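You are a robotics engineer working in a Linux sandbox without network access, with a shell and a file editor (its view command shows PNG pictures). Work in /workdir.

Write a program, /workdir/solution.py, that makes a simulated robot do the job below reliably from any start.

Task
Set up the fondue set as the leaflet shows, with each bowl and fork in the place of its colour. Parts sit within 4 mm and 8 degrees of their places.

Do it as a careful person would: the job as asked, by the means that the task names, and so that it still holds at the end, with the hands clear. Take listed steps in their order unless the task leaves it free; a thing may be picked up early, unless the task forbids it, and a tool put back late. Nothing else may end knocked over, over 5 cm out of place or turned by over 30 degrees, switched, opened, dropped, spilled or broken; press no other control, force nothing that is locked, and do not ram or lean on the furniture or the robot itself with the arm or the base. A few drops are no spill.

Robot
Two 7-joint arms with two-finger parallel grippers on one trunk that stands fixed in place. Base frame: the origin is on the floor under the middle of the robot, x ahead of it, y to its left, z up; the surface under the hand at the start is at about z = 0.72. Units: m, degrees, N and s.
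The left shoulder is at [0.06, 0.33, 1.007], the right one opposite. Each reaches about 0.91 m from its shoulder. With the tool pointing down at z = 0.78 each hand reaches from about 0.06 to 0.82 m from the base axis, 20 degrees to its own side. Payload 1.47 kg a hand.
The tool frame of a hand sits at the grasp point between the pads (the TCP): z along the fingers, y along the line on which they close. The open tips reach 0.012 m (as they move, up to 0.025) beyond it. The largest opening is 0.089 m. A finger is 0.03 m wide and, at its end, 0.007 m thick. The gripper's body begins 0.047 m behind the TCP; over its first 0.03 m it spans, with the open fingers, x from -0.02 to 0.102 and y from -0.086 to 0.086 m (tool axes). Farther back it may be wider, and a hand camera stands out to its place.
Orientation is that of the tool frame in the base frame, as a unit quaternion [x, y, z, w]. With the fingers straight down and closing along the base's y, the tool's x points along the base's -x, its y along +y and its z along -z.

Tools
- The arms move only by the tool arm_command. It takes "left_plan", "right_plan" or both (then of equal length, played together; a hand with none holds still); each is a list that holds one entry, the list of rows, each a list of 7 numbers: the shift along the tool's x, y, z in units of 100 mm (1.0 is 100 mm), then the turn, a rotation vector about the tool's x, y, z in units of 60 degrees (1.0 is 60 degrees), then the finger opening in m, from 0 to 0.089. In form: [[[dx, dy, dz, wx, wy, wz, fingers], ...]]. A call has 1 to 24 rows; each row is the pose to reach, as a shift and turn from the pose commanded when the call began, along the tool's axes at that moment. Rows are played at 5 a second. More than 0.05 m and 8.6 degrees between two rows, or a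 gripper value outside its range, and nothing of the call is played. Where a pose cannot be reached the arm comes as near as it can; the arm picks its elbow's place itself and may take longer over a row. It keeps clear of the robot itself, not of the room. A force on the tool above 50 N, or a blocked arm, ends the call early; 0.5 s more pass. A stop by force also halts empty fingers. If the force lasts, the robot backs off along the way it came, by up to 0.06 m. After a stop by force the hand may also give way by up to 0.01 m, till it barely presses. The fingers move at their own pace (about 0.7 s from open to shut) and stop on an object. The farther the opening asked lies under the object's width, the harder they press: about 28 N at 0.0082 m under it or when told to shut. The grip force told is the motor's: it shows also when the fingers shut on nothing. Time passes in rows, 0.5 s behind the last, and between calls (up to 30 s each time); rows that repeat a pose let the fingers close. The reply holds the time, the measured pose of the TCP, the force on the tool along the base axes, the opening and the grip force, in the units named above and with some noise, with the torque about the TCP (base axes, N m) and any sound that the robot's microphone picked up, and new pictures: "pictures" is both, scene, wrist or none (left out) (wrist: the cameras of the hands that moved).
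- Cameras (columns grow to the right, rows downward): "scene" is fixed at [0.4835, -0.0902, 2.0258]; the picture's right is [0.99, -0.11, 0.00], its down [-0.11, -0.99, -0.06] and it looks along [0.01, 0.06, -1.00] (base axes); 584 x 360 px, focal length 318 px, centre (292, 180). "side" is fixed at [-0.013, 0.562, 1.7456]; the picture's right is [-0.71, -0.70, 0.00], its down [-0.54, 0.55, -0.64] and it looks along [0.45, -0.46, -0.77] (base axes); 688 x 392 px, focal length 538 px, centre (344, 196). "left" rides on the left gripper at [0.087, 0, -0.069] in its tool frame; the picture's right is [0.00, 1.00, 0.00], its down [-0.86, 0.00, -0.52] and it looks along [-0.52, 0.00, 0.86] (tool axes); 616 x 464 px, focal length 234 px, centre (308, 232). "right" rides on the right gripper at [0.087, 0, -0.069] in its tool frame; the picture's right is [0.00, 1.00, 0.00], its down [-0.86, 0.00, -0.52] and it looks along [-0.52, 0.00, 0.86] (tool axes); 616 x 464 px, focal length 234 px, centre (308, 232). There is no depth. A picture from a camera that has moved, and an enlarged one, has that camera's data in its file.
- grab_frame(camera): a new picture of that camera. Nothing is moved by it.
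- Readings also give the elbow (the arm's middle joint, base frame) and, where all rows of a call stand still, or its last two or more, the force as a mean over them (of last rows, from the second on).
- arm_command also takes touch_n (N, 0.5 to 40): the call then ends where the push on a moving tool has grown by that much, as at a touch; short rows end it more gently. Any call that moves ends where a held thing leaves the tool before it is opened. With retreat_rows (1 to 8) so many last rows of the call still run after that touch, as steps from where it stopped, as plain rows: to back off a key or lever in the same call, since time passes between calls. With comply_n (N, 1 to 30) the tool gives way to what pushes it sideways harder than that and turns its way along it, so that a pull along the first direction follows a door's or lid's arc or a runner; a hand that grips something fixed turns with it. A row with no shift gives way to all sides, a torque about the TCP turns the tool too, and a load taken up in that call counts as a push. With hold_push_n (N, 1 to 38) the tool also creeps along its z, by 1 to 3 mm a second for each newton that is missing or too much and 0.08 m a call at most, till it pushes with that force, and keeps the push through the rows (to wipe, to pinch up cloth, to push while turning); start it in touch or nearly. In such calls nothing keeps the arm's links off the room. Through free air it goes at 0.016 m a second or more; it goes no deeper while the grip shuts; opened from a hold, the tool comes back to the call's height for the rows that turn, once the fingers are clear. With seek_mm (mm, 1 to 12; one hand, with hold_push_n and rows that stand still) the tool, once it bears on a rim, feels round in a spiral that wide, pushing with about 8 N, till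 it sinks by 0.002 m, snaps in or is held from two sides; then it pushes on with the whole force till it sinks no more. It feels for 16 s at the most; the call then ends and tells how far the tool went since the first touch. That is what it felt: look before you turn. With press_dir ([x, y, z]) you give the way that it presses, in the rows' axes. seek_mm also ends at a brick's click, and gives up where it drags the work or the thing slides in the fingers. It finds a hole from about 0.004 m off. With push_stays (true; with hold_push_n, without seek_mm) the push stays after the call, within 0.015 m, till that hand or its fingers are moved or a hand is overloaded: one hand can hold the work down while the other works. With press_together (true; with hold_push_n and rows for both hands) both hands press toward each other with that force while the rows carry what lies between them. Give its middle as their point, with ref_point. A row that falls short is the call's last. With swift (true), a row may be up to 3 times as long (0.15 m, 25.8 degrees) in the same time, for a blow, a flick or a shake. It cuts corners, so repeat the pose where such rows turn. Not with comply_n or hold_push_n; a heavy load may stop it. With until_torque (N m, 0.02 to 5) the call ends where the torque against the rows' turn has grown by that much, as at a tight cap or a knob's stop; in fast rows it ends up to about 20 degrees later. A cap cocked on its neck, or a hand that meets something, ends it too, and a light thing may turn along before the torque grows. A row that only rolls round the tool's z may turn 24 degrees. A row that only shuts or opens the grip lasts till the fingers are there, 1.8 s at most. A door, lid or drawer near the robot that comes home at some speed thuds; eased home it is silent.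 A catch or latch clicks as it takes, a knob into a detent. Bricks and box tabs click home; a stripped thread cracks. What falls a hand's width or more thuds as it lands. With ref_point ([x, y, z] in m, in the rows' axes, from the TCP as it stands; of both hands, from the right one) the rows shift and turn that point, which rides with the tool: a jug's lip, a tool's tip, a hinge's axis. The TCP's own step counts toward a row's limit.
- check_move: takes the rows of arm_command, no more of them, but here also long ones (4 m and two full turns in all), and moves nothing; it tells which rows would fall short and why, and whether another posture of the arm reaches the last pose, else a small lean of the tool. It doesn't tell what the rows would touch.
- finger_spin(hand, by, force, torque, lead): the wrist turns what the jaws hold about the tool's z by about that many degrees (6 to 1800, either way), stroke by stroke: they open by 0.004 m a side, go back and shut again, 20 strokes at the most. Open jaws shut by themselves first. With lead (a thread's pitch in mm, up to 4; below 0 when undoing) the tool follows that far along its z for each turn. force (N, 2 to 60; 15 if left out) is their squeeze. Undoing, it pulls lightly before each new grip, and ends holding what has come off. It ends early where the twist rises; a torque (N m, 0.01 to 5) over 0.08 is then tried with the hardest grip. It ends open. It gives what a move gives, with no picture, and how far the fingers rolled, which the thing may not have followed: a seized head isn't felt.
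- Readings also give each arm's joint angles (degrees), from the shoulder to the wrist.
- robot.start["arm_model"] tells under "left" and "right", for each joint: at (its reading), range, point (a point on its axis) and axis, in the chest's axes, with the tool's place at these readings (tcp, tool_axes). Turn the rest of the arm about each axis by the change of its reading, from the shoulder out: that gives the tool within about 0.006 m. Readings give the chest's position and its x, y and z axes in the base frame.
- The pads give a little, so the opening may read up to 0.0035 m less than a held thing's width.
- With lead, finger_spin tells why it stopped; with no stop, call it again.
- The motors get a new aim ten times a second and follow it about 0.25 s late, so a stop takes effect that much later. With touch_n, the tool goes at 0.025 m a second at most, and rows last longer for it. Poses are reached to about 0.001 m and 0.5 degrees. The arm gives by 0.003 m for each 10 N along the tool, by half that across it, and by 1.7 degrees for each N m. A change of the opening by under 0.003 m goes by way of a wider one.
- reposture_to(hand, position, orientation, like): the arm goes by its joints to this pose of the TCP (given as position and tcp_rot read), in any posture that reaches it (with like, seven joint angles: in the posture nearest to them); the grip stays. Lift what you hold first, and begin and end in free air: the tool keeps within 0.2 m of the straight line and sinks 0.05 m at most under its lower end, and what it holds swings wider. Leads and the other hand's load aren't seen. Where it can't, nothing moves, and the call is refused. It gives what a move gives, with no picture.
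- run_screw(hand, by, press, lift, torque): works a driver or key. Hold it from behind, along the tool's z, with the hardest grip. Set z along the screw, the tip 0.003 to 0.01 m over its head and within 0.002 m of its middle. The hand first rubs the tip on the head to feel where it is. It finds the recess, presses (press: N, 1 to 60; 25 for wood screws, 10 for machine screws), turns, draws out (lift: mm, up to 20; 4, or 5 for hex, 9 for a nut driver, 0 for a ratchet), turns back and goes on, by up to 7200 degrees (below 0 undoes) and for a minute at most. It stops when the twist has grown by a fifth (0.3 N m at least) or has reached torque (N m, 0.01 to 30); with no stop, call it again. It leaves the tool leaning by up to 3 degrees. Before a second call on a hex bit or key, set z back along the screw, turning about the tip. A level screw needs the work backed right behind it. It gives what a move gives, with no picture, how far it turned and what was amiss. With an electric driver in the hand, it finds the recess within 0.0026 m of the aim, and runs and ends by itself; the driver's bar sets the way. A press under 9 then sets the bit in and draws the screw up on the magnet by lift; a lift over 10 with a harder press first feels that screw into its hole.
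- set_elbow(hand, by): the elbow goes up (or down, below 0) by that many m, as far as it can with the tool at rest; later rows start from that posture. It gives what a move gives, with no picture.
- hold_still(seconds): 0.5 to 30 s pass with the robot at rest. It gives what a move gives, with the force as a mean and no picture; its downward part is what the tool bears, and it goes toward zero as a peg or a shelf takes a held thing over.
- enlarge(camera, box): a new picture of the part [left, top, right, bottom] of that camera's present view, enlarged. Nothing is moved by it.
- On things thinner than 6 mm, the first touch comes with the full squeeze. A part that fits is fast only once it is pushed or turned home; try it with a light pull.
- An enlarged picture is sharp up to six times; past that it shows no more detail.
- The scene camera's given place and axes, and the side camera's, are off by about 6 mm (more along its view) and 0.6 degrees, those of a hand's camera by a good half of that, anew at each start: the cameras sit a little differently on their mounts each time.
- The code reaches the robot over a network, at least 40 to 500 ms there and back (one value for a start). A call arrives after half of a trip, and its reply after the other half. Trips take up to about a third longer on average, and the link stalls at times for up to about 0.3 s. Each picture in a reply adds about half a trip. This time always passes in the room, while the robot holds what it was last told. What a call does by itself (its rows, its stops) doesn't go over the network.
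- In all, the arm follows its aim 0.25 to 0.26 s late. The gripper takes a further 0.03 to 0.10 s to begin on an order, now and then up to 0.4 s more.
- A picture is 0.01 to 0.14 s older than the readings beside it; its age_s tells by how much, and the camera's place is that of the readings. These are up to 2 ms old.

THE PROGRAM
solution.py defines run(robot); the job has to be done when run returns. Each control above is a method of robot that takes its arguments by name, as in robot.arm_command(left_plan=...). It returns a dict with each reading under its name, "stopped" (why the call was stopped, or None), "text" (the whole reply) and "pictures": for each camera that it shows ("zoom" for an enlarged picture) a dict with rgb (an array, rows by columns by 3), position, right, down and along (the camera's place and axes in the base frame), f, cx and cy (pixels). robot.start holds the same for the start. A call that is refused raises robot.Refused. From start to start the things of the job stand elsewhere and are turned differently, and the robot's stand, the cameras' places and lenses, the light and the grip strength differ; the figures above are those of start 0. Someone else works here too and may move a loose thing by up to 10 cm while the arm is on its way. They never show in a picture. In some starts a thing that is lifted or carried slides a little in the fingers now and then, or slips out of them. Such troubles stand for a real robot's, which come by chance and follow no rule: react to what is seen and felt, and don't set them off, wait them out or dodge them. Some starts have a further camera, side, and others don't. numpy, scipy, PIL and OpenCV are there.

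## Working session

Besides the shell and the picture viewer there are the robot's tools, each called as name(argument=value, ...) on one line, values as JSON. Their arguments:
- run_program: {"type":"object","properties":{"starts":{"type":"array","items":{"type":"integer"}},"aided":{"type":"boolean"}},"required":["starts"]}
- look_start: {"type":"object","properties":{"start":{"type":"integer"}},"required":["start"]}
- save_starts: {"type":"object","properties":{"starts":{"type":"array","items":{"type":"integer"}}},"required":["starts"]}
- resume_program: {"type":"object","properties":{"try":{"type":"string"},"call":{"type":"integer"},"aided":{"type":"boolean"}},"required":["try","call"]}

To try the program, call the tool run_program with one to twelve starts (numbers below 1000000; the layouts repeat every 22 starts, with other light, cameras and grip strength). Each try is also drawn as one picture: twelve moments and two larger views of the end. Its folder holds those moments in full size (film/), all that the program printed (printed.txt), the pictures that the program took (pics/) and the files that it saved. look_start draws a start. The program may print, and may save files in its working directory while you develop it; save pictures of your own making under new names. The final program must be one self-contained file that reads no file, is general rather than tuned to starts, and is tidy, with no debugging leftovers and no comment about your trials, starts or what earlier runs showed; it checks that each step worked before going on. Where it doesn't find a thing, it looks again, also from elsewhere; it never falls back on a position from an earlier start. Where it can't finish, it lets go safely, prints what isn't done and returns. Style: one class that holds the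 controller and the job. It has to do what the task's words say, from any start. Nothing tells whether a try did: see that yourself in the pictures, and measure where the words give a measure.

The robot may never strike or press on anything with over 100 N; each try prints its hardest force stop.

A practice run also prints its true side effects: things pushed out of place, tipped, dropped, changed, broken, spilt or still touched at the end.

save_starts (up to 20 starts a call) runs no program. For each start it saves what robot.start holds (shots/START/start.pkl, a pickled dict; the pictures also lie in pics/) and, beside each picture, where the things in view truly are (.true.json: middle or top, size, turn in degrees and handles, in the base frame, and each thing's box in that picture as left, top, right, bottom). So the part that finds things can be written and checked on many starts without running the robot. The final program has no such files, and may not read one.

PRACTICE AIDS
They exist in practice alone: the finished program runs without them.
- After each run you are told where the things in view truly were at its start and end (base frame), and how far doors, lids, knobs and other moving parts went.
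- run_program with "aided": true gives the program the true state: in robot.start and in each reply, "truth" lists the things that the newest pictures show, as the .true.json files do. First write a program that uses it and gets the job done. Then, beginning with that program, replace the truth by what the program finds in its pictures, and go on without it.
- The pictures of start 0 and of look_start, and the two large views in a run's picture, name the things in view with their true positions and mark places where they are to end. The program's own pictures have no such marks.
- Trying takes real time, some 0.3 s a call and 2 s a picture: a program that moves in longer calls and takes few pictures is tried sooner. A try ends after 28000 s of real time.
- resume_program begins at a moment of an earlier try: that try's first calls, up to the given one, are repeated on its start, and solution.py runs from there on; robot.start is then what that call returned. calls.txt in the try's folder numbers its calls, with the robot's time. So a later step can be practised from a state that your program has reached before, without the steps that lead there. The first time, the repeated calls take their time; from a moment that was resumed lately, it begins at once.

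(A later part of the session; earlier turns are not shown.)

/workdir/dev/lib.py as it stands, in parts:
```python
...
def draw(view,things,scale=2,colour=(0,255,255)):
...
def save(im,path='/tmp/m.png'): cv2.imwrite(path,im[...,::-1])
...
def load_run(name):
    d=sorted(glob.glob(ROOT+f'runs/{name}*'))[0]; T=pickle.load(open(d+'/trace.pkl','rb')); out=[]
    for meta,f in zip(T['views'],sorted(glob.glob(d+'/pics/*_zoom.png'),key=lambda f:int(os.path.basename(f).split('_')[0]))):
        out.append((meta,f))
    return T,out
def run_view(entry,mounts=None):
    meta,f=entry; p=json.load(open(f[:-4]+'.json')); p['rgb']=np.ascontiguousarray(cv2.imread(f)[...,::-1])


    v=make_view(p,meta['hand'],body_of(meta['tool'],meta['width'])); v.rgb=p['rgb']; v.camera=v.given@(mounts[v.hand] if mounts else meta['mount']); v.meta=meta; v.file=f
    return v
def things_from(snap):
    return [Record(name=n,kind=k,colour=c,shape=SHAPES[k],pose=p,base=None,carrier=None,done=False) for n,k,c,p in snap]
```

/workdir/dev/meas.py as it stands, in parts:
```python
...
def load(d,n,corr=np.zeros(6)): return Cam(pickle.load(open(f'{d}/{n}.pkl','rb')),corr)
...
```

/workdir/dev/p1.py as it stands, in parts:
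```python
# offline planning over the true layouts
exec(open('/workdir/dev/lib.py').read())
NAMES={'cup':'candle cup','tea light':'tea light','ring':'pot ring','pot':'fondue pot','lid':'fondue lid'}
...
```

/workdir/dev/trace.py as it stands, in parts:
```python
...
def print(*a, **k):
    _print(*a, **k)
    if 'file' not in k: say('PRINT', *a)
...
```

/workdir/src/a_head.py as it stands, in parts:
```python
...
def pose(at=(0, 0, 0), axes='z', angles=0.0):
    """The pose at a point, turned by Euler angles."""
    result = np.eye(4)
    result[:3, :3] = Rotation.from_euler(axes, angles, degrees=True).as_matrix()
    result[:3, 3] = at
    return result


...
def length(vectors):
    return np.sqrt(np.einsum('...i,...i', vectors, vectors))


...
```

```bash
cd /workdir && grep -v '^\[[0-9]* [0-9]*s\]    [lr] ' runs/012_start0/log.txt | sed -n 1,110p | cut -c1-200
```

```text
[15 29s] search board True [ 0.5372 -0.0875  0.7725] tilt 0.0 yaw -0.8 | err [-5.8 -7.5 -6.5] true tilt 0 yaw -1.0 cpu 5
[30 66s] search rack True [0.5256 0.2698 0.7751] tilt 0.0 yaw 0.1 cpu 14
[36 89s] search leaflet True [0.8177 0.0722 0.85  ] tilt 0.0 yaw 8.6 cpu 20
[36 89s] search tray True [0.8612 0.1415 0.7347] tilt 0.0 yaw 98.4 cpu 28
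[36 89s] search pot True [ 0.4545 -0.3099  0.7566] tilt 0.6 yaw -1.0 | err [-0.5  0.1 -1.4] true tilt 0 yaw 0.0 cpu 43
[36 89s] search blue fork False lost cpu 44
[36 89s] search green fork True [0.6405 0.1948 0.8231] tilt 0.6 yaw 90.1 | err [ 0.5 -0.2 -0.9] true tilt 0 yaw -90.0 cpu 44
[36 89s] search yellow fork True [0.6404 0.3454 0.8233] tilt 0.4 yaw 90.1 | err [ 0.4  0.4 -0.7] true tilt 0 yaw -90.0 cpu 44
[36 89s] search red fork False lost cpu 44
[36 89s] search ring True [ 0.5974 -0.2785  0.7433] tilt 0.4 yaw 30.1 | err [ 0.4 -0.5 -0.7] true tilt 0 yaw -90.0 cpu 52
[36 89s] search lid True [ 0.5374 -0.4719  0.7492] tilt 13.9 yaw -0.1 | err [ 0.4 -0.9 -0.8] true tilt 12 yaw -90.0 cpu 53
[36 89s] search leg True [0.5249 0.1947 0.767 ] tilt 0.1 yaw 90.1 | err [-0.1 -0.3 -1. ] true tilt 0 yaw -90.0 cpu 54
[36 89s] search leg True [0.47   0.1944 0.7671] tilt 0.1 yaw 90.1 | err [-0.  -0.6 -0.9] true tilt 0 yaw -90.0 cpu 54
[36 89s] search leg True [0.4148 0.1924 0.7673] tilt 0.3 yaw 90.1 | err [-0.2 -2.6 -0.7] true tilt 0 yaw -90.0 cpu 54
[36 89s] search blue bowl True [0.521  0.2519 0.7483] tilt 0.3 yaw -0.0 | err [-0.  -0.1 -0.7] true tilt 0 yaw -32.0 cpu 56
[36 89s] search green bowl True [0.3599 0.0998 0.7398] tilt 0.6 yaw -0.0 | err [-0.1 -0.2 -1.2] true tilt 0 yaw -15.0 cpu 57
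[36 89s] search yellow bowl True [0.6475 0.4088 0.7405] tilt 0.8 yaw -0.0 | err [ 0.5  0.8 -0.5] true tilt 0 yaw -33.0 cpu 58
[36 89s] search red bowl True [0.499  0.0816 0.7403] tilt 0.6 yaw -0.0 | err [ 0.  -0.4 -0.7] true tilt 0 yaw -45.0 cpu 59
[36 89s] search cup True [ 0.3786 -0.5399  0.7354] tilt 2.4 yaw -0.6 | err [ 0.6 -0.9  3.4] true tilt 0 yaw 54.0 cpu 63
[36 89s] search tea light True [ 0.312  -0.4279  0.728 ] tilt 3.4 yaw -0.1 | err [ 1.  -0.9  0. ] true tilt 0 yaw -75.0 cpu 66
[39 126s] search blue fork False lost cpu 66
[39 126s] search blue fork False lost cpu 67
[41 130s] search blue fork False lost cpu 67
[41 130s] search blue fork False lost cpu 68
[43 135s] search blue fork False lost cpu 68
[43 135s] search blue fork False lost cpu 70
[45 140s] search blue fork False lost cpu 70
[45 140s] search blue fork False lost cpu 72
[48 152s] search blue fork False lost cpu 72
[48 152s] search blue fork False lost cpu 74
[50 157s] search blue fork False lost cpu 74
[50 157s] search blue fork False lost cpu 76
[53 168s] search blue fork False lost cpu 76
[53 168s] search blue fork False lost cpu 77
[55 172s] search blue fork False lost cpu 77
[55 172s] search blue fork False lost cpu 77
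[57 175s] search blue fork False lost cpu 77
[57 175s] search blue fork False lost cpu 78
[59 180s] search blue fork False lost cpu 78
[59 180s] search blue fork False lost cpu 81
[62 191s] search blue fork True [0.6406 0.2949 0.8231] tilt 0.3 yaw 90.1 cpu 81
[65 198s] search red fork False lost cpu 81
[65 198s] search red fork False lost cpu 84
[67 204s] search red fork False lost cpu 84
[67 204s] search red fork False lost cpu 86
[69 210s] search red fork False lost cpu 86
[69 210s] search red fork False lost cpu 87
[71 215s] search red fork False lost cpu 88
[71 215s] search red fork False lost cpu 90
[74 227s] search red fork False lost cpu 90
[74 227s] search red fork False lost cpu 92
[76 232s] search red fork False lost cpu 92
[76 232s] search red fork False lost cpu 96
[79 244s] search red fork False lost cpu 96
[79 244s] search red fork False lost cpu 99
[81 250s] search red fork False lost cpu 99
[81 250s] search red fork False lost cpu 102
[83 256s] search red fork True [0.6401 0.2449 0.8231] tilt 0.2 yaw 90.1 | err [ 0.1 -0.1 -0.9] true tilt 0 yaw -90.0 cpu 102
[83 256s] mounts [array([-2.58, -4.73, -8.22,  0.19,  0.02, -0.12]), array([-1.36,  0.29, -0.59,  0.26, -0.17, -0.44])]
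[83 256s] PLAN cup right lean -10 width 45 cost 0.05 to board (0, 0, 12) spin 0 cpu 102
[85 262s] measure cup OK 0.68 moved [-0.4 -0.2 -2.2] [ 0.3782 -0.5401  0.7331] tilt 4.0 yaw -0.8 | err [ 0.2 -1.1  1.1] true tilt 0 yaw 54.0
[92 278s] measure board OK 0.83 moved [-0.1 -0.4  0. ] [ 0.5433 -0.081   0.779 ] tilt 0.0 yaw -0.7 | err [ 0.3 -1.   0. ] true tilt 0 yaw -1.0
[92 278s] measure cup OK 0.77 moved [-2.  -0.  -2.4] [ 0.5426 -0.1014  0.7776] tilt 3.4 yaw -1.2 | err [-1.4 -0.4 -1.4] true tilt 4 yaw 54.0
[94 279s] measure board OK 0.82 moved [0.3 0.3 0. ] [ 0.5436 -0.0807  0.779 ] tilt 0.0 yaw -0.5 | err [ 0.6 -0.7  0. ] true tilt 0 yaw -1.0
[94 279s] measure cup OK 0.79 moved [-0.  0.  0.] [ 0.5434 -0.1021  0.7652] tilt 0.1 yaw -0.7 | err [-0.6 -0.1 -1.8] true tilt 1 yaw 54.0
[109 299s] set_in False left 37.3
[110 299s] measure board OK 0.84 moved [-0.1  0.2  0. ] [ 0.5436 -0.0806  0.779 ] tilt 0.0 yaw -0.7 | err [ 0.6 -0.6  0. ] true tilt 0 yaw -1.0
[110 299s] measure cup OK 0.77 moved [ 1.2 -0.   0.5] [ 0.545  -0.102   0.7818] tilt 8.9 yaw 0.1 | err [-1.   0.  -1.2] true tilt 8 yaw 56.0
[112 300s] measure board OK 0.73 moved [ 0.3  0.  -0. ] [ 0.5439 -0.0805  0.779 ] tilt 0.0 yaw -1.1 | err [ 0.9 -0.5  0. ] true tilt 0 yaw -1.0
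[112 300s] measure cup OK 0.85 moved [0.1 0.  0.1] [ 0.5432 -0.1011  0.7631] tilt 0.2 yaw -0.6 | err [-0.8 -0.1 -0.9] true tilt 1 yaw 55.0
[127 320s] set_in False left 37.3
[128 320s] measure board OK 0.60 moved [-1.  -1.1  0. ] [ 0.5429 -0.0816  0.779 ] tilt 0.0 yaw -0.8 | err [-0.1 -1.6  0. ] true tilt 0 yaw -1.0
[128 320s] measure cup OK 0.75 moved [1.2 0.  0.3] [ 0.544  -0.1016  0.7821] tilt 11.2 yaw -0.7 | err [-1.  -0.6 -0.9] true tilt 10 yaw 55.0
[130 322s] measure board OK 0.69 moved [-0.2  0.3  0. ] [ 0.5427 -0.0813  0.779 ] tilt 0.0 yaw -0.7 | err [-0.3 -1.3  0. ] true tilt 0 yaw -1.0
[130 322s] measure cup OK 0.80 moved [ 1.9 -0.2  1.6] [ 0.5454 -0.1016  0.7648] tilt 1.8 yaw -0.9 | err [ 0.4 -0.6  0.8] true tilt 1 yaw 55.0
[132 325s] set_in True left 1.6
[135 328s] measure cup OK 0.85 moved [ 0.9 -0.4  0.5] [ 0.5433 -0.1018  0.7445] tilt 0.7 yaw -0.7 | err [ 0.3 -0.8  0.5] true tilt 0 yaw 56.0
[135 328s] measure cup OK 0.76 moved [-0.1  0.2  0. ] [ 0.5431 -0.1017  0.744 ] tilt 0.0 yaw -0.7 | err [ 0.1 -0.7  0. ] true tilt 0 yaw 56.0
[135 328s] PLAN tea light right lean -20 width 38 cost 0.19 to cup (0, 0, 16) spin 0 cpu 104
[137 334s] measure tea light OK 0.82 moved [-1.7  0.2 -1.2] [ 0.3103 -0.4277  0.7268] tilt 1.1 yaw -0.1 | err [-0.7 -0.7 -1.2] true tilt 0 yaw -75.0
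[144 348s] measure board OK 0.82 moved [0.7 0.7 0. ] [ 0.5434 -0.0807  0.779 ] tilt 0.0 yaw -0.6 | err [ 0.4 -0.7  0. ] true tilt 0 yaw -1.0
[144 348s] measure tea light OK 0.77 moved [ 0.6 -0.3  1.2] [ 0.5446 -0.1034  0.7917] tilt 1.6 yaw -0.7 | err [-0.4 -0.4 -0.3] true tilt 1 yaw -75.0
[146 349s] measure board OK 0.82 moved [ 0.6 -0.6  0. ] [ 0.544  -0.0812  0.779 ] tilt 0.0 yaw -1.0 | err [ 1.  -1.2  0. ] true tilt 0 yaw -1.0
[146 349s] measure tea light OK 0.79 moved [-0.  -0.   0.1] [ 0.5436 -0.0996  0.772 ] tilt 0.3 yaw -0.7 | err [-0.4 -0.6 -0. ] true tilt 1 yaw -75.0
[148 352s] set_in True left -0.0
[151 355s] measure tea light OK 0.92 moved [ 0.1 -0.4  0.2] [ 0.5444 -0.1019  0.7562] tilt 1.1 yaw -1.0 | err [ 0.4 -0.9  0.2] true tilt 0 yaw -76.0
[151 355s] measure tea light OK 0.94 moved [-0.2 -0.   0. ] [ 0.5443 -0.1019  0.756 ] tilt 0.0 yaw -1.0 | err [ 0.3 -0.9  0. ] true tilt 0 yaw -76.0
[151 355s] PLAN leg right lean 10 width 12 cost 0.06 to board (np.float64(2.87791997799628e-15), np.float64(47.0), 12) spin 90 cpu 105
[153 360s] measure leg OK 0.85 moved [ 0.5 -0.2 -0. ] [0.5254 0.1945 0.767 ] tilt 0.0 yaw 90.1 | err [ 0.4 -0.5 -1. ] true tilt 0 yaw -90.0
[159 374s] measure board OK 0.68 moved [ 0.2  0.3 -0. ] [ 0.5441 -0.0809  0.779 ] tilt 0.0 yaw -0.7 | err [ 1.1 -0.9  0. ] true tilt 0 yaw -1.0
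[159 374s] measure leg OK 0.81 moved [ 0.  -0.2  0.2] [ 0.5432 -0.0524  0.8072] tilt 1.5 yaw 88.9 | err [ 0.2 -0.4 -0.8] true tilt 1 yaw -91.0
[161 375s] measure board OK 0.73 moved [0.5 0.1 0. ] [ 0.5446 -0.0808  0.779 ] tilt 0.0 yaw -0.7 | err [ 1.6 -0.8  0. ] true tilt 0 yaw -1.0
[161 375s] measure leg OK 0.77 moved [-0.2 -0.  -0.3] [ 0.5445 -0.0548  0.7903] tilt 0.5 yaw 89.0 | err [ 0.5 -0.8 -0.7] true tilt 1 yaw -91.0
[167 384s] set_in True left -1.0
[170 387s] measure leg OK 0.84 moved [-1.2 -0.7 -0.4] [ 0.5438 -0.0545  0.7696] tilt 1.9 yaw 89.3 | err [-0.2 -1.5 -0.4] true tilt 0 yaw -91.0
[170 387s] measure leg OK 0.82 moved [ 0.6  2.1 -0. ] [ 0.544  -0.0536  0.77  ] tilt 0.0 yaw 89.3 | err [-0.  -0.6  0. ] true tilt 0 yaw -91.0
[170 387s] PLAN leg right lean -0 width 12 cost 0.02 to board (np.float64(-40.703193977868615), np.float64(-23.500000000000004), 12) spin 90 cpu 106
[172 391s] measure leg OK 0.86 moved [ 1.2 -0.  -0. ] [0.4712 0.1944 0.767 ] tilt 0.1 yaw 90.1 | err [ 0.2 -0.6 -1. ] true tilt 0 yaw -90.0
[179 404s] measure board OK 0.87 moved [-1.   0.5  0. ] [ 0.5436 -0.0803  0.779 ] tilt 0.0 yaw -1.0 | err [ 0.6 -0.3  0. ] true tilt 0 yaw -1.0
[179 404s] measure leg OK 0.79 moved [-0.1 -0.6  0.4] [ 0.5027 -0.1236  0.8074] tilt 0.7 yaw 89.4 | err [-0.3 -0.6 -0.6] true tilt 0 yaw -91.0
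[181 406s] measure board OK 0.89 moved [ 0.8 -0.7  0. ] [ 0.5443 -0.0809  0.779 ] tilt 0.0 yaw -1.1 | err [ 1.3 -0.9  0. ] true tilt 0 yaw -1.0
[181 406s] measure leg OK 0.80 moved [0.1 0.2 0. ] [ 0.5019 -0.123   0.7903] tilt 0.2 yaw 88.9 | err [-0.1 -1.  -0.7] true tilt 0 yaw -91.0
[187 414s] set_in True left -0.7
[190 418s] measure leg OK 0.86 moved [-0.8 -0.9 -1.4] [ 0.502  -0.1246  0.7686] tilt 0.9 yaw 88.9 | err [ 0.  -1.6 -1.4] true tilt 0 yaw -91.0
[190 418s] measure leg OK 0.84 moved [ 0.3  1.9 -0. ] [ 0.5022 -0.1232  0.77  ] tilt 0.0 yaw 88.9 | err [ 0.2 -0.2  0. ] true tilt 0 yaw -91.0
[190 418s] PLAN leg right lean -0 width 12 cost 0.00 to board (np.float64(40.7031939778686), np.float64(-23.50000000000002), 12) spin 90 cpu 107
[193 425s] measure leg OK 0.87 moved [ 0.7  1.9 -0.1] [0.4155 0.1944 0.7671] tilt 0.5 yaw 90.1 | err [-0.5 -0.6 -0.9] true tilt 0 yaw -90.0
[200 441s] measure board OK 0.88 moved [-0.1 -0.4 -0. ] [ 0.5442 -0.0813  0.779 ] tilt 0.0 yaw -0.9 | err [ 1.2 -1.3  0. ] true tilt 0 yaw -1.0
[200 441s] measure leg OK 0.53 moved [-0.7  0.2  0.2] [ 0.584  -0.1243  0.8053] tilt 0.5 yaw 88.7 | err [-1.  -0.3 -0.7] true tilt 0 yaw -91.0
[202 442s] measure board OK 0.87 moved [-0.2 -0.   0. ] [ 0.5441 -0.0813  0.779 ] tilt 0.0 yaw -1.0 | err [ 1.1 -1.3  0. ] true tilt 0 yaw -1.0
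```

View /workdir/runs/012_start0/film.png

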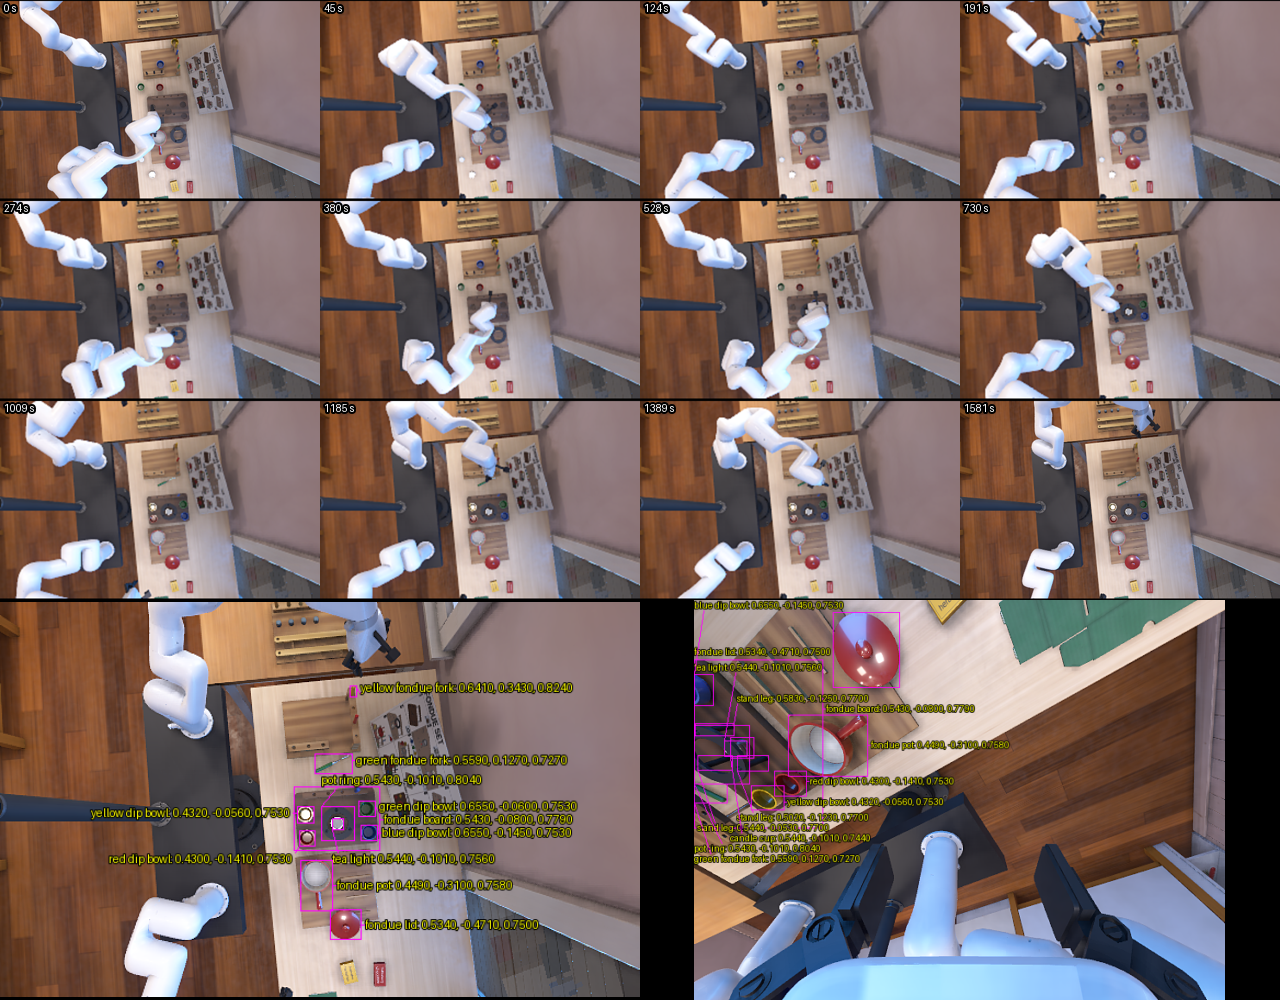

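```bash
cd /workdir && tail -1 runs/012_start0/log.txt; awk -F'[[ ]' '$2>=85 && $2<=135' runs/012_start0/log.txt | cut -c1-190 | sed 's/ dq [0-9]*//' | head -75
```

```text
[709 1581s] real 2242s cpu 310s
[85 262s] measure cup OK 0.68 moved [-0.4 -0.2 -2.2] [ 0.3782 -0.5401  0.7331] tilt 4.0 yaw -0.8 | err [ 0.2 -1.1  1.1] true tilt 0 yaw 54.0
[86 262s]    r n3  at [ 0.3786 -0.539   0.7835] [-6.4 -6.   0.9] miss [0.9 1.8 1.5] 0.2 w 58.9 F [-0.8, 0.3, -0.4]  
[87 264s]    r n4 T4 at [ 0.3772 -0.5414  0.7609] [-5.9 -6.1  0.8] miss [-0.5 -1.   0.4] 0.2 w 58.9 F [0.6, -1.1, -0.3]  
[88 265s]    r n3  at [ 0.3772 -0.5414  0.761 ] [-5.9 -6.1  0.8] miss [0.  0.  0.1] 0.0 w 45.0 F [0.4, 0.4, 0.1]  
[89 267s]    r n5 T20 at [ 0.3769 -0.5413  0.7963] [-5.9 -6.   0.8] miss [-0.3  0.1  0.3] 0.1 w 45.0 F [-0.3, 0.9, -0.7]  
[90 269s]    r n24  at [ 0.4587 -0.2381  0.8545] [-0.7 -9.1  0.4] miss [ 0.   0.1 -0.5] 0.4 w 45.0 F [-0.3, 0.3, -1.6]  
[91 274s]    r n13  at [ 0.5457 -0.1008  0.8081] [-6.8 -9.9 -0.2] miss [ 1.5 -0.  -0.8] 0.5 w 45.0 F [0.4, 0.4, -0.8]  
[92 278s] measure board OK 0.83 moved [-0.1 -0.4  0. ] [ 0.5433 -0.081   0.779 ] tilt 0.0 yaw -0.7 | err [ 0.3 -1.   0. ] true tilt 0 yaw -1.0
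[92 278s] measure cup OK 0.77 moved [-2.  -0.  -2.4] [ 0.5426 -0.1014  0.7776] tilt 3.4 yaw -1.2 | err [-1.4 -0.4 -1.4] true tilt 4 yaw 54.0
[93 278s]    r n3  at [ 0.5443 -0.1019  0.7958] [-6.3 -6.8  1. ] miss [ 0.  -0.6  1.4] 0.2 w 45.0 F [0.5, -0.5, -0.3]  
[94 279s] measure board OK 0.82 moved [0.3 0.3 0. ] [ 0.5436 -0.0807  0.779 ] tilt 0.0 yaw -0.5 | err [ 0.6 -0.7  0. ] true tilt 0 yaw -1.0
[94 279s] measure cup OK 0.79 moved [-0.  0.  0.] [ 0.5434 -0.1021  0.7652] tilt 0.1 yaw -0.7 | err [-0.6 -0.1 -1.8] true tilt 1 yaw 54.0
[95 279s]    r n2  at [ 0.5448 -0.1009  0.7891] [-5.7 -6.8  1. ] miss [ 0.1  0.1 -0.3] 0.4 w 45.0 F [-1.1, 0.3, 0.7]  
[96 280s]    r n10 T5 at [ 0.5444 -0.1002  0.7834] [-6.2 -6.8  0.4] miss [-0.3  0.8 13. ] 0.4 w 45.0 F [-0.2, 0.2, 0.2] STOP stopped in row 4 (right hand): the force on the tool change
[97 282s]    r n2  at [ 0.5468 -0.1019  0.7897] [-5.7 -6.8  1. ] miss [ 0.5 -0.9  0.3] 0.4 w 45.0 F [-0.9, -0.7, -0.3]  
[98 282s]    r n10 T5 at [ 0.5467 -0.1008  0.7833] [-6.3 -6.8  0.9] miss [ 0.4  0.2 12.9] 0.3 w 45.0 F [0.1, 0.1, 0.0] STOP stopped in row 5 (right hand): the force on the tool changed
[99 284s]    r n2  at [ 0.5427 -0.1019  0.7903] [-5.7 -6.3  0.4] miss [-0.4 -0.9  0.9] 0.7 w 45.0 F [-0.3, -0.5, -0.3]  
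[100 285s]    r n10 T5 at [ 0.5429 -0.1006  0.7811] [-6.3 -6.9  0.9] miss [-0.2  0.4 10.7] 0.4 w 45.0 F [-0.9, 0.3, -0.9] STOP stopped in row 6 (right hand): the force on the tool chan
[101 287s]    r n2  at [ 0.5464 -0.0996  0.7895] [-5.8 -6.8  1. ] miss [0.9 0.1 0.1] 0.3 w 45.0 F [0.4, 1.1, -0.9]  
[102 288s]    r n10 T5 at [ 0.5443 -0.0999  0.7826] [-5.8 -6.9  0.9] miss [-1.2 -0.2 12.2] 0.3 w 45.0 F [-0.5, -0.3, -0.1] STOP stopped in row 5 (right hand): the force on the tool cha
[103 289s]    r n2  at [ 0.5433 -0.1026  0.7884] [-6.3 -6.4  0.7] miss [-0.6 -0.2 -1. ] 0.5 w 45.0 F [-0.3, -1.2, -0.5]  
[104 290s]    r n10 T5 at [ 0.5443 -0.1011  0.7823] [-5.7 -6.9  0.8] miss [ 0.4  1.3 11.9] 0.3 w 45.0 F [-1.5, 1.3, 0.8] STOP stopped in row 6 (right hand): the force on the tool chang
[105 292s]    r n2  at [ 0.5437 -0.1009  0.7898] [-6.2 -6.9  0.8] miss [-0.2 -1.2  0.4] 0.2 w 45.0 F [-0.1, 0.8, -0.1]  
[106 293s]    r n10 T5 at [ 0.5444 -0.1006  0.7822] [-6.2 -6.5  0.8] miss [ 0.5 -0.9 11.8] 0.3 w 45.0 F [0.3, -0.7, -0.3] STOP stopped in row 6 (right hand): the force on the tool chan
[107 295s]    r n2  at [ 0.5456 -0.1018  0.79  ] [-5.7 -7.   0.8] miss [0.1 0.6 0.6] 0.4 w 45.0 F [-0.6, -0.8, -1.2]  
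[108 296s]    r n10 T5 at [ 0.5457 -0.1009  0.7828] [-6.3 -6.5  0.8] miss [ 0.2  1.5 12.4] 0.4 w 45.0 F [-0.5, -0.5, -0.4] STOP stopped in row 5 (right hand): the force on the tool cha
[109 297s]    r n4  at [ 0.5452 -0.1021  0.8117] [-5.7 -6.9  0.8] miss [ 0.5 -1.1  0.3] 0.3 w 45.0 F [-0.2, -0.7, -0.3]  
[109 299s] set_in False left 37.3
[110 299s] measure board OK 0.84 moved [-0.1  0.2  0. ] [ 0.5436 -0.0806  0.779 ] tilt 0.0 yaw -0.7 | err [ 0.6 -0.6  0. ] true tilt 0 yaw -1.0
[110 299s] measure cup OK 0.77 moved [ 1.2 -0.   0.5] [ 0.545  -0.102   0.7818] tilt 8.9 yaw 0.1 | err [-1.   0.  -1.2] true tilt 8 yaw 56.0
[111 299s]    r n3  at [ 0.5481 -0.1013  0.7932] [ -6.5 -15.5  -0.1] miss [ 0.  -0.3 -0.4] 0.3 w 45.0 F [0.8, 0.9, -1.3]  
[112 300s] measure board OK 0.73 moved [ 0.3  0.  -0. ] [ 0.5439 -0.0805  0.779 ] tilt 0.0 yaw -1.1 | err [ 0.9 -0.5  0. ] true tilt 0 yaw -1.0
[112 300s] measure cup OK 0.85 moved [0.1 0.  0.1] [ 0.5432 -0.1011  0.7631] tilt 0.2 yaw -0.6 | err [-0.8 -0.1 -0.9] true tilt 1 yaw 55.0
[113 300s]    r n2  at [ 0.5485 -0.1011  0.7887] [ -7.1 -16.   -0.1] miss [ 0.3 -0.2  0.2] 0.2 w 45.0 F [-0.2, 0.4, -1.0]  
[114 301s]    r n10 T5 at [ 0.5476 -0.1009  0.7826] [ -7.1 -15.5  -0. ] miss [-0.6  0.  13.1] 0.3 w 45.0 F [-0.5, -0.7, 0.1] STOP stopped in row 5 (right hand): the force on the tool c
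[115 303s]    r n2  at [ 0.5501 -0.1     0.7887] [ -7.1 -16.1  -0.1] miss [0.3 0.9 0.2] 0.3 w 45.0 F [-0.8, 0.2, -1.0]  
[116 304s]    r n10 T5 at [ 0.5498 -0.1012  0.7831] [ -7.3 -15.6  -0.6] miss [ 0.  -0.3 13.6] 0.5 w 45.0 F [0.2, 0.3, -0.6] STOP stopped in row 5 (right hand): the force on the tool ch
[117 305s]    r n2  at [ 0.5463 -0.1007  0.7881] [ -7.  -16.   -0.1] miss [-0.3  0.2 -0.4] 0.2 w 45.0 F [0.0, 0.3, -0.3]  
[118 306s]    r n10 T5 at [ 0.5457 -0.1007  0.7802] [ -7.  -15.4  -0.1] miss [-0.9  0.2 10.7] 0.4 w 45.0 F [-0.4, -0.3, 0.3] STOP stopped in row 7 (right hand): the force on the tool c
[119 308s]    r n2  at [ 0.5505 -0.0991  0.789 ] [ -7.  -15.9  -0.2] miss [1.5 0.4 0.5] 0.1 w 45.0 F [-0.2, -0.2, -0.2]  
[120 309s]    r n10 T5 at [ 0.5483 -0.1007  0.7816] [ -7.  -15.9  -0.2] miss [-0.7 -1.2 12.1] 0.1 w 45.0 F [0.2, -0.3, 0.0] STOP stopped in row 5 (right hand): the force on the tool ch
[121 311s]    r n2  at [ 0.5478 -0.1024  0.788 ] [ -7.  -15.9  -0.2] miss [ 0.4 -0.1 -0.5] 0.1 w 45.0 F [0.3, -0.2, -0.6]  
[122 312s]    r n10 T5 at [ 0.5463 -0.101   0.7806] [ -7.5 -16.1  -0. ] miss [-1.1  1.3 11.1] 0.6 w 45.0 F [-2.6, 1.3, 0.9] STOP stopped in row 6 (right hand): the force on the tool ch
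[123 314s]    r n2  at [ 0.5486 -0.1008  0.7881] [ -6.9 -15.5  -0. ] miss [ 1.2 -1.3 -0.4] 0.3 w 45.0 F [-0.5, -0.3, 0.0]  
[124 315s]    r n10 T5 at [ 0.5473 -0.1001  0.7817] [ -7.1 -15.6  -0.6] miss [-0.1 -0.6 12.2] 0.5 w 45.0 F [-0.3, -0.3, 0.3] STOP stopped in row 6 (right hand): the force on the tool c
[125 316s]    r n2  at [ 0.5475 -0.1024  0.789 ] [ -6.9 -15.9  -0. ] miss [-1.5 -0.1  0.5] 0.2 w 45.0 F [-0.9, -0.3, -0.5]  
[126 317s]    r n10 T5 at [ 0.5494 -0.1009  0.7821] [ -6.9 -15.9  -0. ] miss [ 0.4  1.4 12.6] 0.2 w 45.0 F [-0.4, 0.3, 0.1] STOP stopped in row 5 (right hand): the force on the tool ch
[127 319s]    r n4  at [ 0.5474 -0.1017  0.8108] [ -6.9 -15.9  -0. ] miss [-0.8 -0.8  0.3] 0.2 w 45.0 F [0.0, 0.2, 0.6]  
[127 320s] set_in False left 37.3
[128 320s] measure board OK 0.60 moved [-1.  -1.1  0. ] [ 0.5429 -0.0816  0.779 ] tilt 0.0 yaw -0.8 | err [-0.1 -1.6  0. ] true tilt 0 yaw -1.0
[128 320s] measure cup OK 0.75 moved [1.2 0.  0.3] [ 0.544  -0.1016  0.7821] tilt 11.2 yaw -0.7 | err [-1.  -0.6 -0.9] true tilt 10 yaw 55.0
[129 320s]    r n3  at [ 0.5525 -0.1014  0.791 ] [ -7.8 -26.8  -1.5] miss [ 0.7  0.8 -0.9] 0.2 w 45.0 F [0.1, 0.2, -0.3]  
[130 322s] measure board OK 0.69 moved [-0.2  0.3  0. ] [ 0.5427 -0.0813  0.779 ] tilt 0.0 yaw -0.7 | err [-0.3 -1.3  0. ] true tilt 0 yaw -1.0
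[130 322s] measure cup OK 0.80 moved [ 1.9 -0.2  1.6] [ 0.5454 -0.1016  0.7648] tilt 1.8 yaw -0.9 | err [ 0.4 -0.6  0.8] true tilt 1 yaw 55.0
[131 322s]    r n2  at [ 0.5492 -0.1027  0.7852] [ -7.9 -24.9  -1.5] miss [ 0.5 -1.1 -0.4] 0.3 w 45.0 F [0.5, -0.3, -0.2]  
[132 323s]    r n10 T5 at [ 0.5492 -0.1012  0.7722] [ -7.2 -24.9  -1.2] miss [0.5 0.4 5.6] 0.4 w 45.0 F [-0.4, 2.1, 1.0] STOP stopped in row 9 (right hand): the force on the tool chang
[132 325s] set_in True left 1.6
[133 325s]    r n3  at [ 0.5492 -0.1017  0.7718] [ -7.2 -24.9  -1.2] miss [ 0.  -0.5 -0.4] 0.0 w 59.2 F [-0.1, 0.0, 0.9]  
[134 327s]    r n6  at [ 0.5487 -0.1002  0.8168] [ -7.2 -24.9  -1.2] miss [-0.6  0.1  0.4] 0.0 w 59.2 F [-0.6, -1.1, -0.2]  
[135 328s] measure cup OK 0.85 moved [ 0.9 -0.4  0.5] [ 0.5433 -0.1018  0.7445] tilt 0.7 yaw -0.7 | err [ 0.3 -0.8  0.5] true tilt 0 yaw 56.0
[135 328s] measure cup OK 0.76 moved [-0.1  0.2  0. ] [ 0.5431 -0.1017  0.744 ] tilt 0.0 yaw -0.7 | err [ 0.1 -0.7  0. ] true tilt 0 yaw 56.0
[135 328s] PLAN tea light right lean -20 width 38 cost 0.19 to cup (0, 0, 16) spin 0 cpu 104
```

```bash
cd /workdir && cat > dev/v.py <<'EOF'
# usage: v.py run call [call...]  -- shows the views taken at those calls, plain and with the fitted outlines
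exec(open('/workdir/dev/lib.py').read())
args=[a for a in sys.argv[1:] if not a.startswith('-')]
T,E=load_run(args[0]); ims=[]
for c in args[1:]:
    e=[e for e in E if e[0]['call']==int(c)][0]; v=run_view(e); th=things_from(e[0]['before'])
    for name,p0,p1,*_ in e[0]['fits']:
        cand=[t for t in th if t.name==name and t.pose is not None]
        min(cand,key=lambda t:length(t.pose[:3,3]-p0[:3,3])).pose=p1
    im=v.rgb.copy() if '-p' in sys.argv else draw(v,th,scale=1)
    if '-g' in sys.argv: im=np.uint8(255*(im/255.)**0.6)
    cv2.putText(im,c,(5,20),0,0.7,(255,255,0),2); ims.append(im)
    if '-b' in sys.argv: ims.append(np.uint8(255*(v.rgb/255.)**(0.6 if '-g' in sys.argv else 1)))
n=2 if len(ims)<=4 else 3
while len(ims)%n: ims.append(0*ims[0])
save(np.vstack([np.hstack(ims[i:i+n]) for i in range(0,len(ims),n)]))
EOF
python dev/v.py 012 112 135 -b -g; python - <<'EOF'
import json
for t in json.load(open('/workdir/shots/0/pics/000_scene.true.json' if False else __import__('glob').glob('/workdir/shots/0/pics/*scene.true.json')[0]))['things']: print(t['name'],t.get('size'))
EOF
```

```text
fondue board [0.3, 0.21, 0.118]
stand leg [0.012, 0.012, 0.076]
stand leg [0.012, 0.012, 0.076]
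stand leg [0.012, 0.012, 0.076]
candle cup [0.045, 0.045, 0.024]
tea light [0.038, 0.038, 0.016]
pot ring [0.118, 0.118, 0.008]
fondue pot [0.11, 0.173, 0.06]
fondue lid [0.112, 0.112, 0.042]
red dip bowl [0.054, 0.054, 0.042]
red fondue fork [0.013, 0.013, 0.156]
yellow dip bowl [0.054, 0.054, 0.042]
yellow fondue fork [0.013, 0.013, 0.156]
green dip bowl [0.054, 0.054, 0.042]
green fondue fork [0.013, 0.013, 0.156]
blue dip bowl [0.054, 0.054, 0.042]
```

View /tmp/m.png

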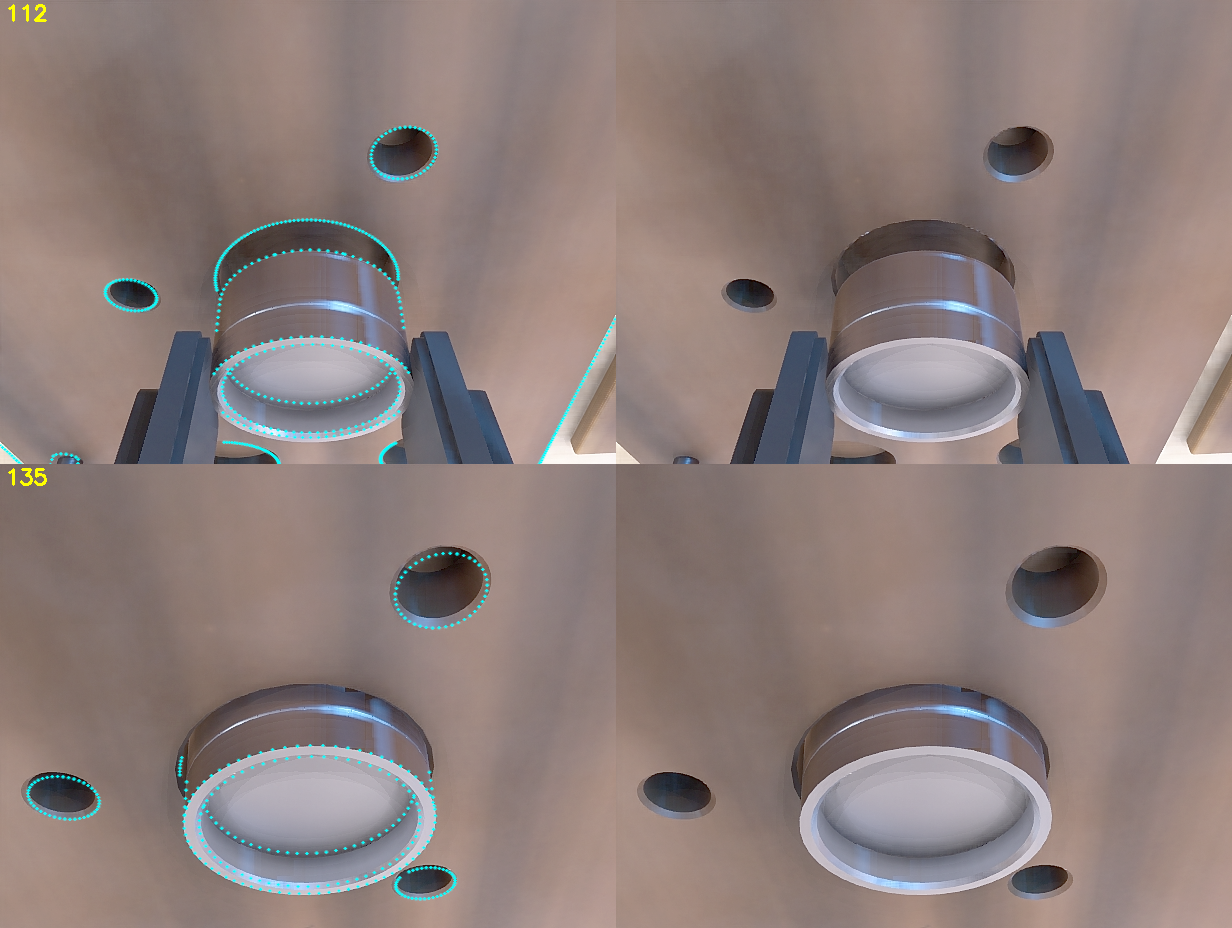

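```bash
cd /workdir && cat > dev/lg.sh <<'EOF'
#!/bin/bash
# usage: lg.sh run from to [m]  (m: with moves)
f=$(ls -d /workdir/runs/$1*|head -1)/log.txt
awk -F'[[ ]' -v a=$2 -v b=$3 '$2>=a && $2<=b' $f | { if [ -z "$4" ]; then grep -v '\]    [lr] n'; else cat; fi; } | sed -E 's/ dq [0-9]*//; s/np.float64\(([-0-9]*)[^)]*\)/\1/g; s/STOP stopped in row ([0-9]+) \([a-z]* hand\): the force on the tool ch.*/TOUCH r\1/; s/ +/ /g; s/\[ /[/g; s/ \]/]/g; s/^\[([0-9]+) [0-9]+s\]/\1/; s/ yaw [-0-9.]+//g; s/ cpu [0-9]+//' | cut -c1-170
EOF
chmod +x dev/lg.sh; dev/lg.sh 012 205 262 m | grep -v 'n2 at' | head -70
```

```text
206 r n10 T5 at [0.5853 -0.1244 0.8066] [-26.1 0.2 -0.2] miss [-0.3 0.9 14.6] 0.5 w 11.9 F [-0.4, -0.2, -0.4] TOUCH r5
208 r n10 T5 at [0.5831 -0.1246 0.7952] [-26.2 0.5 -0.2] miss [0.7 0.7 3.2] 0.2 w 11.9 F [-0.4, 1.3, 0.4] TOUCH r10
208 set_in True left -0.8
209 r n3 at [0.5831 -0.1246 0.7952] [-26.2 0.5 -0.2] miss [0. 0. 0.] 0.0 w 25.4 F [-0.1, 0.4, 0.4] 
210 r n8 at [0.5836 -0.1246 0.8626] [-26.2 0.5 -0.2] miss [0.4 -0.2 0.3] 0.0 w 25.4 F [0.3, -1.4, -0.9] 
211 measure leg OK 0.80 moved [-0.9 0.2 -0.8] [0.5831 -0.1253 0.7692] tilt 0.7 | err [-0.9 -0.3 -0.8] true tilt 0
211 measure leg OK 0.78 moved [1.2 -0.6 -0.] [0.5839 -0.1256 0.77] tilt 0.0 | err [-0.1 -0.6 0.] true tilt 0
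211 PLAN ring right lean -0 width 26 cost 0.08 to board (0, 0, 82) spin 0
212 r n7 at [0.6342 -0.2517 0.8026] [-53.7 -0.4 0.] miss [0.1 -0. -0.] 0.1 w 39.7 F [0.4, -0.1, 0.1] 
213 measure ring OK 0.85 moved [-0.8 0.2 0.1] [0.5965 -0.2783 0.7434] tilt 0.3 | err [-0.5 -0.3 -0.6] true tilt 0
215 r n4 T4 at [0.6346 -0.2508 0.7637] [-54.2 -0.5 -0.1] miss [1. 1. 4.5] 0.2 w 39.7 F [-0.2, 0.0, 0.7] TOUCH r4
216 r n3 at [0.6346 -0.2508 0.7638] [-54.3 -0.3 -0.] miss [0. 0. 0.1] 0.3 w 39.7 F [0.3, -0.3, -0.5] 
217 r n3 at [0.6331 -0.2523 0.8023] [-54.3 -0.3 -0.] miss [-0.5 -0.5 -0.4] 0.1 w 39.7 F [0.6, -0.7, 0.0] 
217 PRINT Setback: the grip on the ring missed.
217 PLAN ring right lean -0 width 26 cost 0.08 to board (0, 0, 82) spin 0
218 r n6 at [0.6126 -0.2354 0.8031] [-20.4 -0.2 -0.2] miss [0.1 0.4 0.4] 0.3 w 39.7 F [-0.3, -0.4, 0.3] 
219 measure ring OK 0.85 moved [0.3 -0.4 -0.] [0.5968 -0.2787 0.7434] tilt 0.3 | err [-0.2 -0.7 -0.6] true tilt 0
220 r n3 at [0.6127 -0.2348 0.7826] [-19.6 -0.2 -0.] miss [0.7 0.9 -0.] 0.3 w 39.7 F [-0.3, 0.3, -0.1] 
221 r n4 T4 at [0.612 -0.2358 0.7639] [-19.1 -0.3 -0.2] miss [0. -0.1 4.8] 0.3 w 39.7 F [-1.1, -0.7, 0.4] TOUCH r4
222 r n3 at [0.612 -0.2357 0.7639] [-19.1 -0.3 -0.1] miss [-0. 0.1 0.] 0.1 w 39.7 F [-0.2, -0.1, -0.4] 
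223 r n3 at [0.6106 -0.2364 0.8026] [-19.1 -0.3 -0.1] miss [-1.4 -0.8 -0.] 0.3 w 39.7 F [0.0, -0.1, 1.4] 
223 PRINT Setback: the grip on the ring missed.
223 PLAN ring right lean -0 width 26 cost 0.08 to board (0, 0, 82) spin 0
224 r n11 at [0.6199 -0.3184 0.8031] [28.7 -0.2 -0.3] miss [1. 0.1 0.5] 0.4 w 39.7 F [0.5, 0.2, 0.9] 
225 measure ring OK 0.86 moved [-0.1 0. 0.1] [0.5967 -0.2787 0.7434] tilt 0.4 | err [-0.3 -0.7 -0.6] true tilt 0
226 r n3 at [0.6171 -0.3186 0.7828] [27.5 -0.4 0.2] miss [-0.8 0.5 -0.1] 0.1 w 39.7 F [0.4, -0.3, -0.1] 
227 r n4 T4 at [0.6182 -0.3188 0.7639] [27.5 -0.4 0.3] miss [0.3 0.2 4.8] 0.1 w 39.7 F [-0.9, -0.3, 1.2] TOUCH r4
228 r n3 at [0.6183 -0.3189 0.764] [27.5 -0.4 0.2] miss [0.1 -0.1 0.1] 0.1 w 39.7 F [0.6, -0.1, 0.6] 
229 r n3 at [0.6179 -0.3191 0.8026] [27.5 -0.4 0.2] miss [-0.1 0.1 -0.3] 0.1 w 39.7 F [-0.6, -0.4, 0.1] 
229 PRINT Setback: the grip on the ring missed.
229 PLAN ring right lean -0 width 26 cost 0.08 to board (0, 0, 82) spin 0
230 r n7 at [0.5883 -0.3235 0.8029] [-9.6 -0.4 -0.2] miss [-1. 0.1 0.1] 0.2 w 39.7 F [0.0, -0.1, 0.0] 
231 measure ring OK 0.86 moved [0.1 0.1 -0.3] [0.5968 -0.2786 0.7432] tilt 0.4 | err [-0.2 -0.6 -0.8] true tilt 0
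232 r n3 at [0.591 -0.3235 0.7819] [-9.1 -0. 0.3] miss [1.6 0.2 -0.7] 0.4 w 39.7 F [0.2, -0.6, 0.0] 
233 r n4 T4 at [0.5903 -0.3227 0.7639] [-9.6 -0. 0.3] miss [0.9 0.9 5.1] 0.3 w 39.7 F [-0.4, 0.0, 1.0] TOUCH r4
234 r n3 at [0.5905 -0.3224 0.7639] [-9.6 -0. 0.3] miss [0.2 0.3 0.] 0.0 w 39.7 F [0.7, -0.5, 1.1] 
235 r n3 at [0.5889 -0.3236 0.8022] [-9.5 -0.1 0.3] miss [-0.5 0.2 -0.4] 0.2 w 39.7 F [0.2, 0.7, -0.3] 
235 PRINT Setback: the grip on the ring missed.
235 PLAN ring right lean -0 width 26 cost 0.08 to board (0, 0, 82) spin 0
236 r n19 at [0.6384 -0.261 0.803] [1.137e+02 6.000e-01 1.000e-01] miss [-0.2 -0.5 0.4] 0.3 w 39.7 F [0.0, 0.1, -0.5] 
237 measure ring OK 0.86 moved [0.6 0.2 0.6] [0.5973 -0.2785 0.7438] tilt 0.5 | err [0.3 -0.5 -0.2] true tilt 0
239 r n4 T4 at [0.6389 -0.2594 0.759] [114.4 -0.2 0.4] miss [-0.1 0.4 -0.3] 0.3 w 39.7 F [-0.1, -0.8, -0.2] 
240 r n3 at [0.6404 -0.2594 0.7601] [1.143e+02 -3.000e-01 1.000e-01] miss [1.5 0. 1.1] 0.3 w 25.0 F [2.3, -0.4, 1.3] 
241 r n5 T20 at [0.6389 -0.2601 0.7937] [114.4 -0.2 0.3] miss [-1.5 -0.7 -1.4] 0.3 w 25.0 F [-0.5, -0.7, -1.9] 
242 r n21 at [0.5898 -0.1072 0.8536] [83. 0. -0.2] miss [0.9 -0.1 -0.1] 0.2 w 25.0 F [-0.4, -0.3, -1.5] 
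243 measure board OK 0.77 moved [-0.1 0.4 0.] [0.544 -0.081 0.779] tilt 0.0 | err [1. -1. 0.] true tilt 0
243 measure ring OK 0.72 moved [-1. -1.7 0.5] [0.5441 -0.1033 0.8372] tilt 0.3 | err [0.1 -0.3 0.2] true tilt 0
244 r n3 at [0.5891 -0.1066 0.8359] [80.8 -0.4 0.2] miss [-0.5 0.3 -0.4] 0.4 w 25.0 F [-0.1, -0.1, -2.4] 
245 measure board OK 0.77 moved [-0.2 -0.1 0.] [0.5438 -0.081 0.779] tilt 0.0 | err [0.8 -1. 0.] true tilt 0
245 measure ring OK 0.75 moved [-0. -0. -0.] [0.5434 -0.1006 0.82] tilt 0.4 | err [0.4 -0.6 -0.] true tilt 0
247 r n7 T5 at [0.5895 -0.1076 0.8202] [80.6 -0.4 0.] miss [0.1 -0.5 2.] 0.2 w 25.0 F [-0.2, 0.2, 0.4] 
247 set_in True left -2.0
248 r n3 at [0.5895 -0.1076 0.8194] [80.6 -0.3 -0.3] miss [0. -0. -0.8] 0.4 w 39.7 F [0.8, 0.0, -0.6] 
249 r n6 at [0.5898 -0.1078 0.8633] [80.6 -0.2 -0.1] miss [0.3 -0.2 0.] 0.2 w 39.7 F [-0.8, 0.6, 0.3] 
250 measure ring OK 0.83 moved [-0. -0.5 -2.2] [0.5434 -0.1015 0.8038] tilt 0.3 | err [0.4 -0.5 -0.2] true tilt 0
250 measure ring OK 0.56 moved [0.5 0.4 -0.] [0.5439 -0.1011 0.806] tilt 0.0 | err [0.9 -0.1 2.] true tilt 0
250 PLAN blue bowl right lean 20 width 54 cost 0.22 to board (112, -42, 12) spin 10
251 r n20 at [0.5199 0.2488 0.8252] [82.7 20.1 -0.4] miss [-0.3 -0.4 -0.7] 0.3 w 68.0 F [0.2, 0.0, -0.1] 
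252 measure blue bowl OK 0.84 moved [1.2 1. 4.6] [0.5222 0.2529 0.7528] tilt 0.6 | err [1.2 0.9 3.8] true tilt 0
254 r n4 T4 at [0.522 0.2508 0.7798] [82.4 20.6 0.3] miss [0.2 0.9 -1.3] 0.3 w 68.0 F [0.8, 0.5, -0.4] 
255 r n3 at [0.5216 0.251 0.7807] [82.5 20.6 0.3] miss [-0.4 0.2 0.9] 0.2 w 55.1 F [0.1, 0.8, -0.1] 
256 r n5 T20 at [0.5208 0.2509 0.8147] [82.5 20.6 0.3] miss [-0.8 -0.1 -1.] 0.0 w 55.1 F [0.4, 0.7, -0.2] 
257 r n24 at [0.5817 -0.0568 0.9315] [89.8 20. -0.2] miss [-2.3 0. 1.5] 0.5 w 55.1 F [-0.8, 0.2, 0.2] 
258 r n13 at [0.6542 -0.1478 0.8171] [91.1 20. 0.1] miss [-0.4 -0.9 -0.8] 0.1 w 55.1 F [0.5, 0.0, -0.8] 
259 measure board OK 0.74 moved [0.3 0.2 -0.] [0.5441 -0.0808 0.779] tilt 0.0 | err [1.1 -0.8 0.] true tilt 0
259 measure blue bowl OK 0.81 moved [0. 0.3 -0.8] [0.6546 -0.1456 0.7885] tilt 0.1 | err [0.6 1.4 3.5] true tilt 1
260 r n3 at [0.6562 -0.1455 0.8026] [91.6 19.9 0.1] miss [1.1 1.2 0.9] 0.3 w 55.1 F [-0.2, -0.4, -0.5] 
261 measure board OK 0.79 moved [-0.2 -0.4 -0.] [0.5439 -0.0812 0.779] tilt 0.0 | err [0.9 -1.2 0.] true tilt 0
261 measure blue bowl OK 0.80 moved [0. 0. 0.] [0.6563 -0.1435 0.774] tilt 0.1 | err [0.3 1.5 3.] true tilt 1
```

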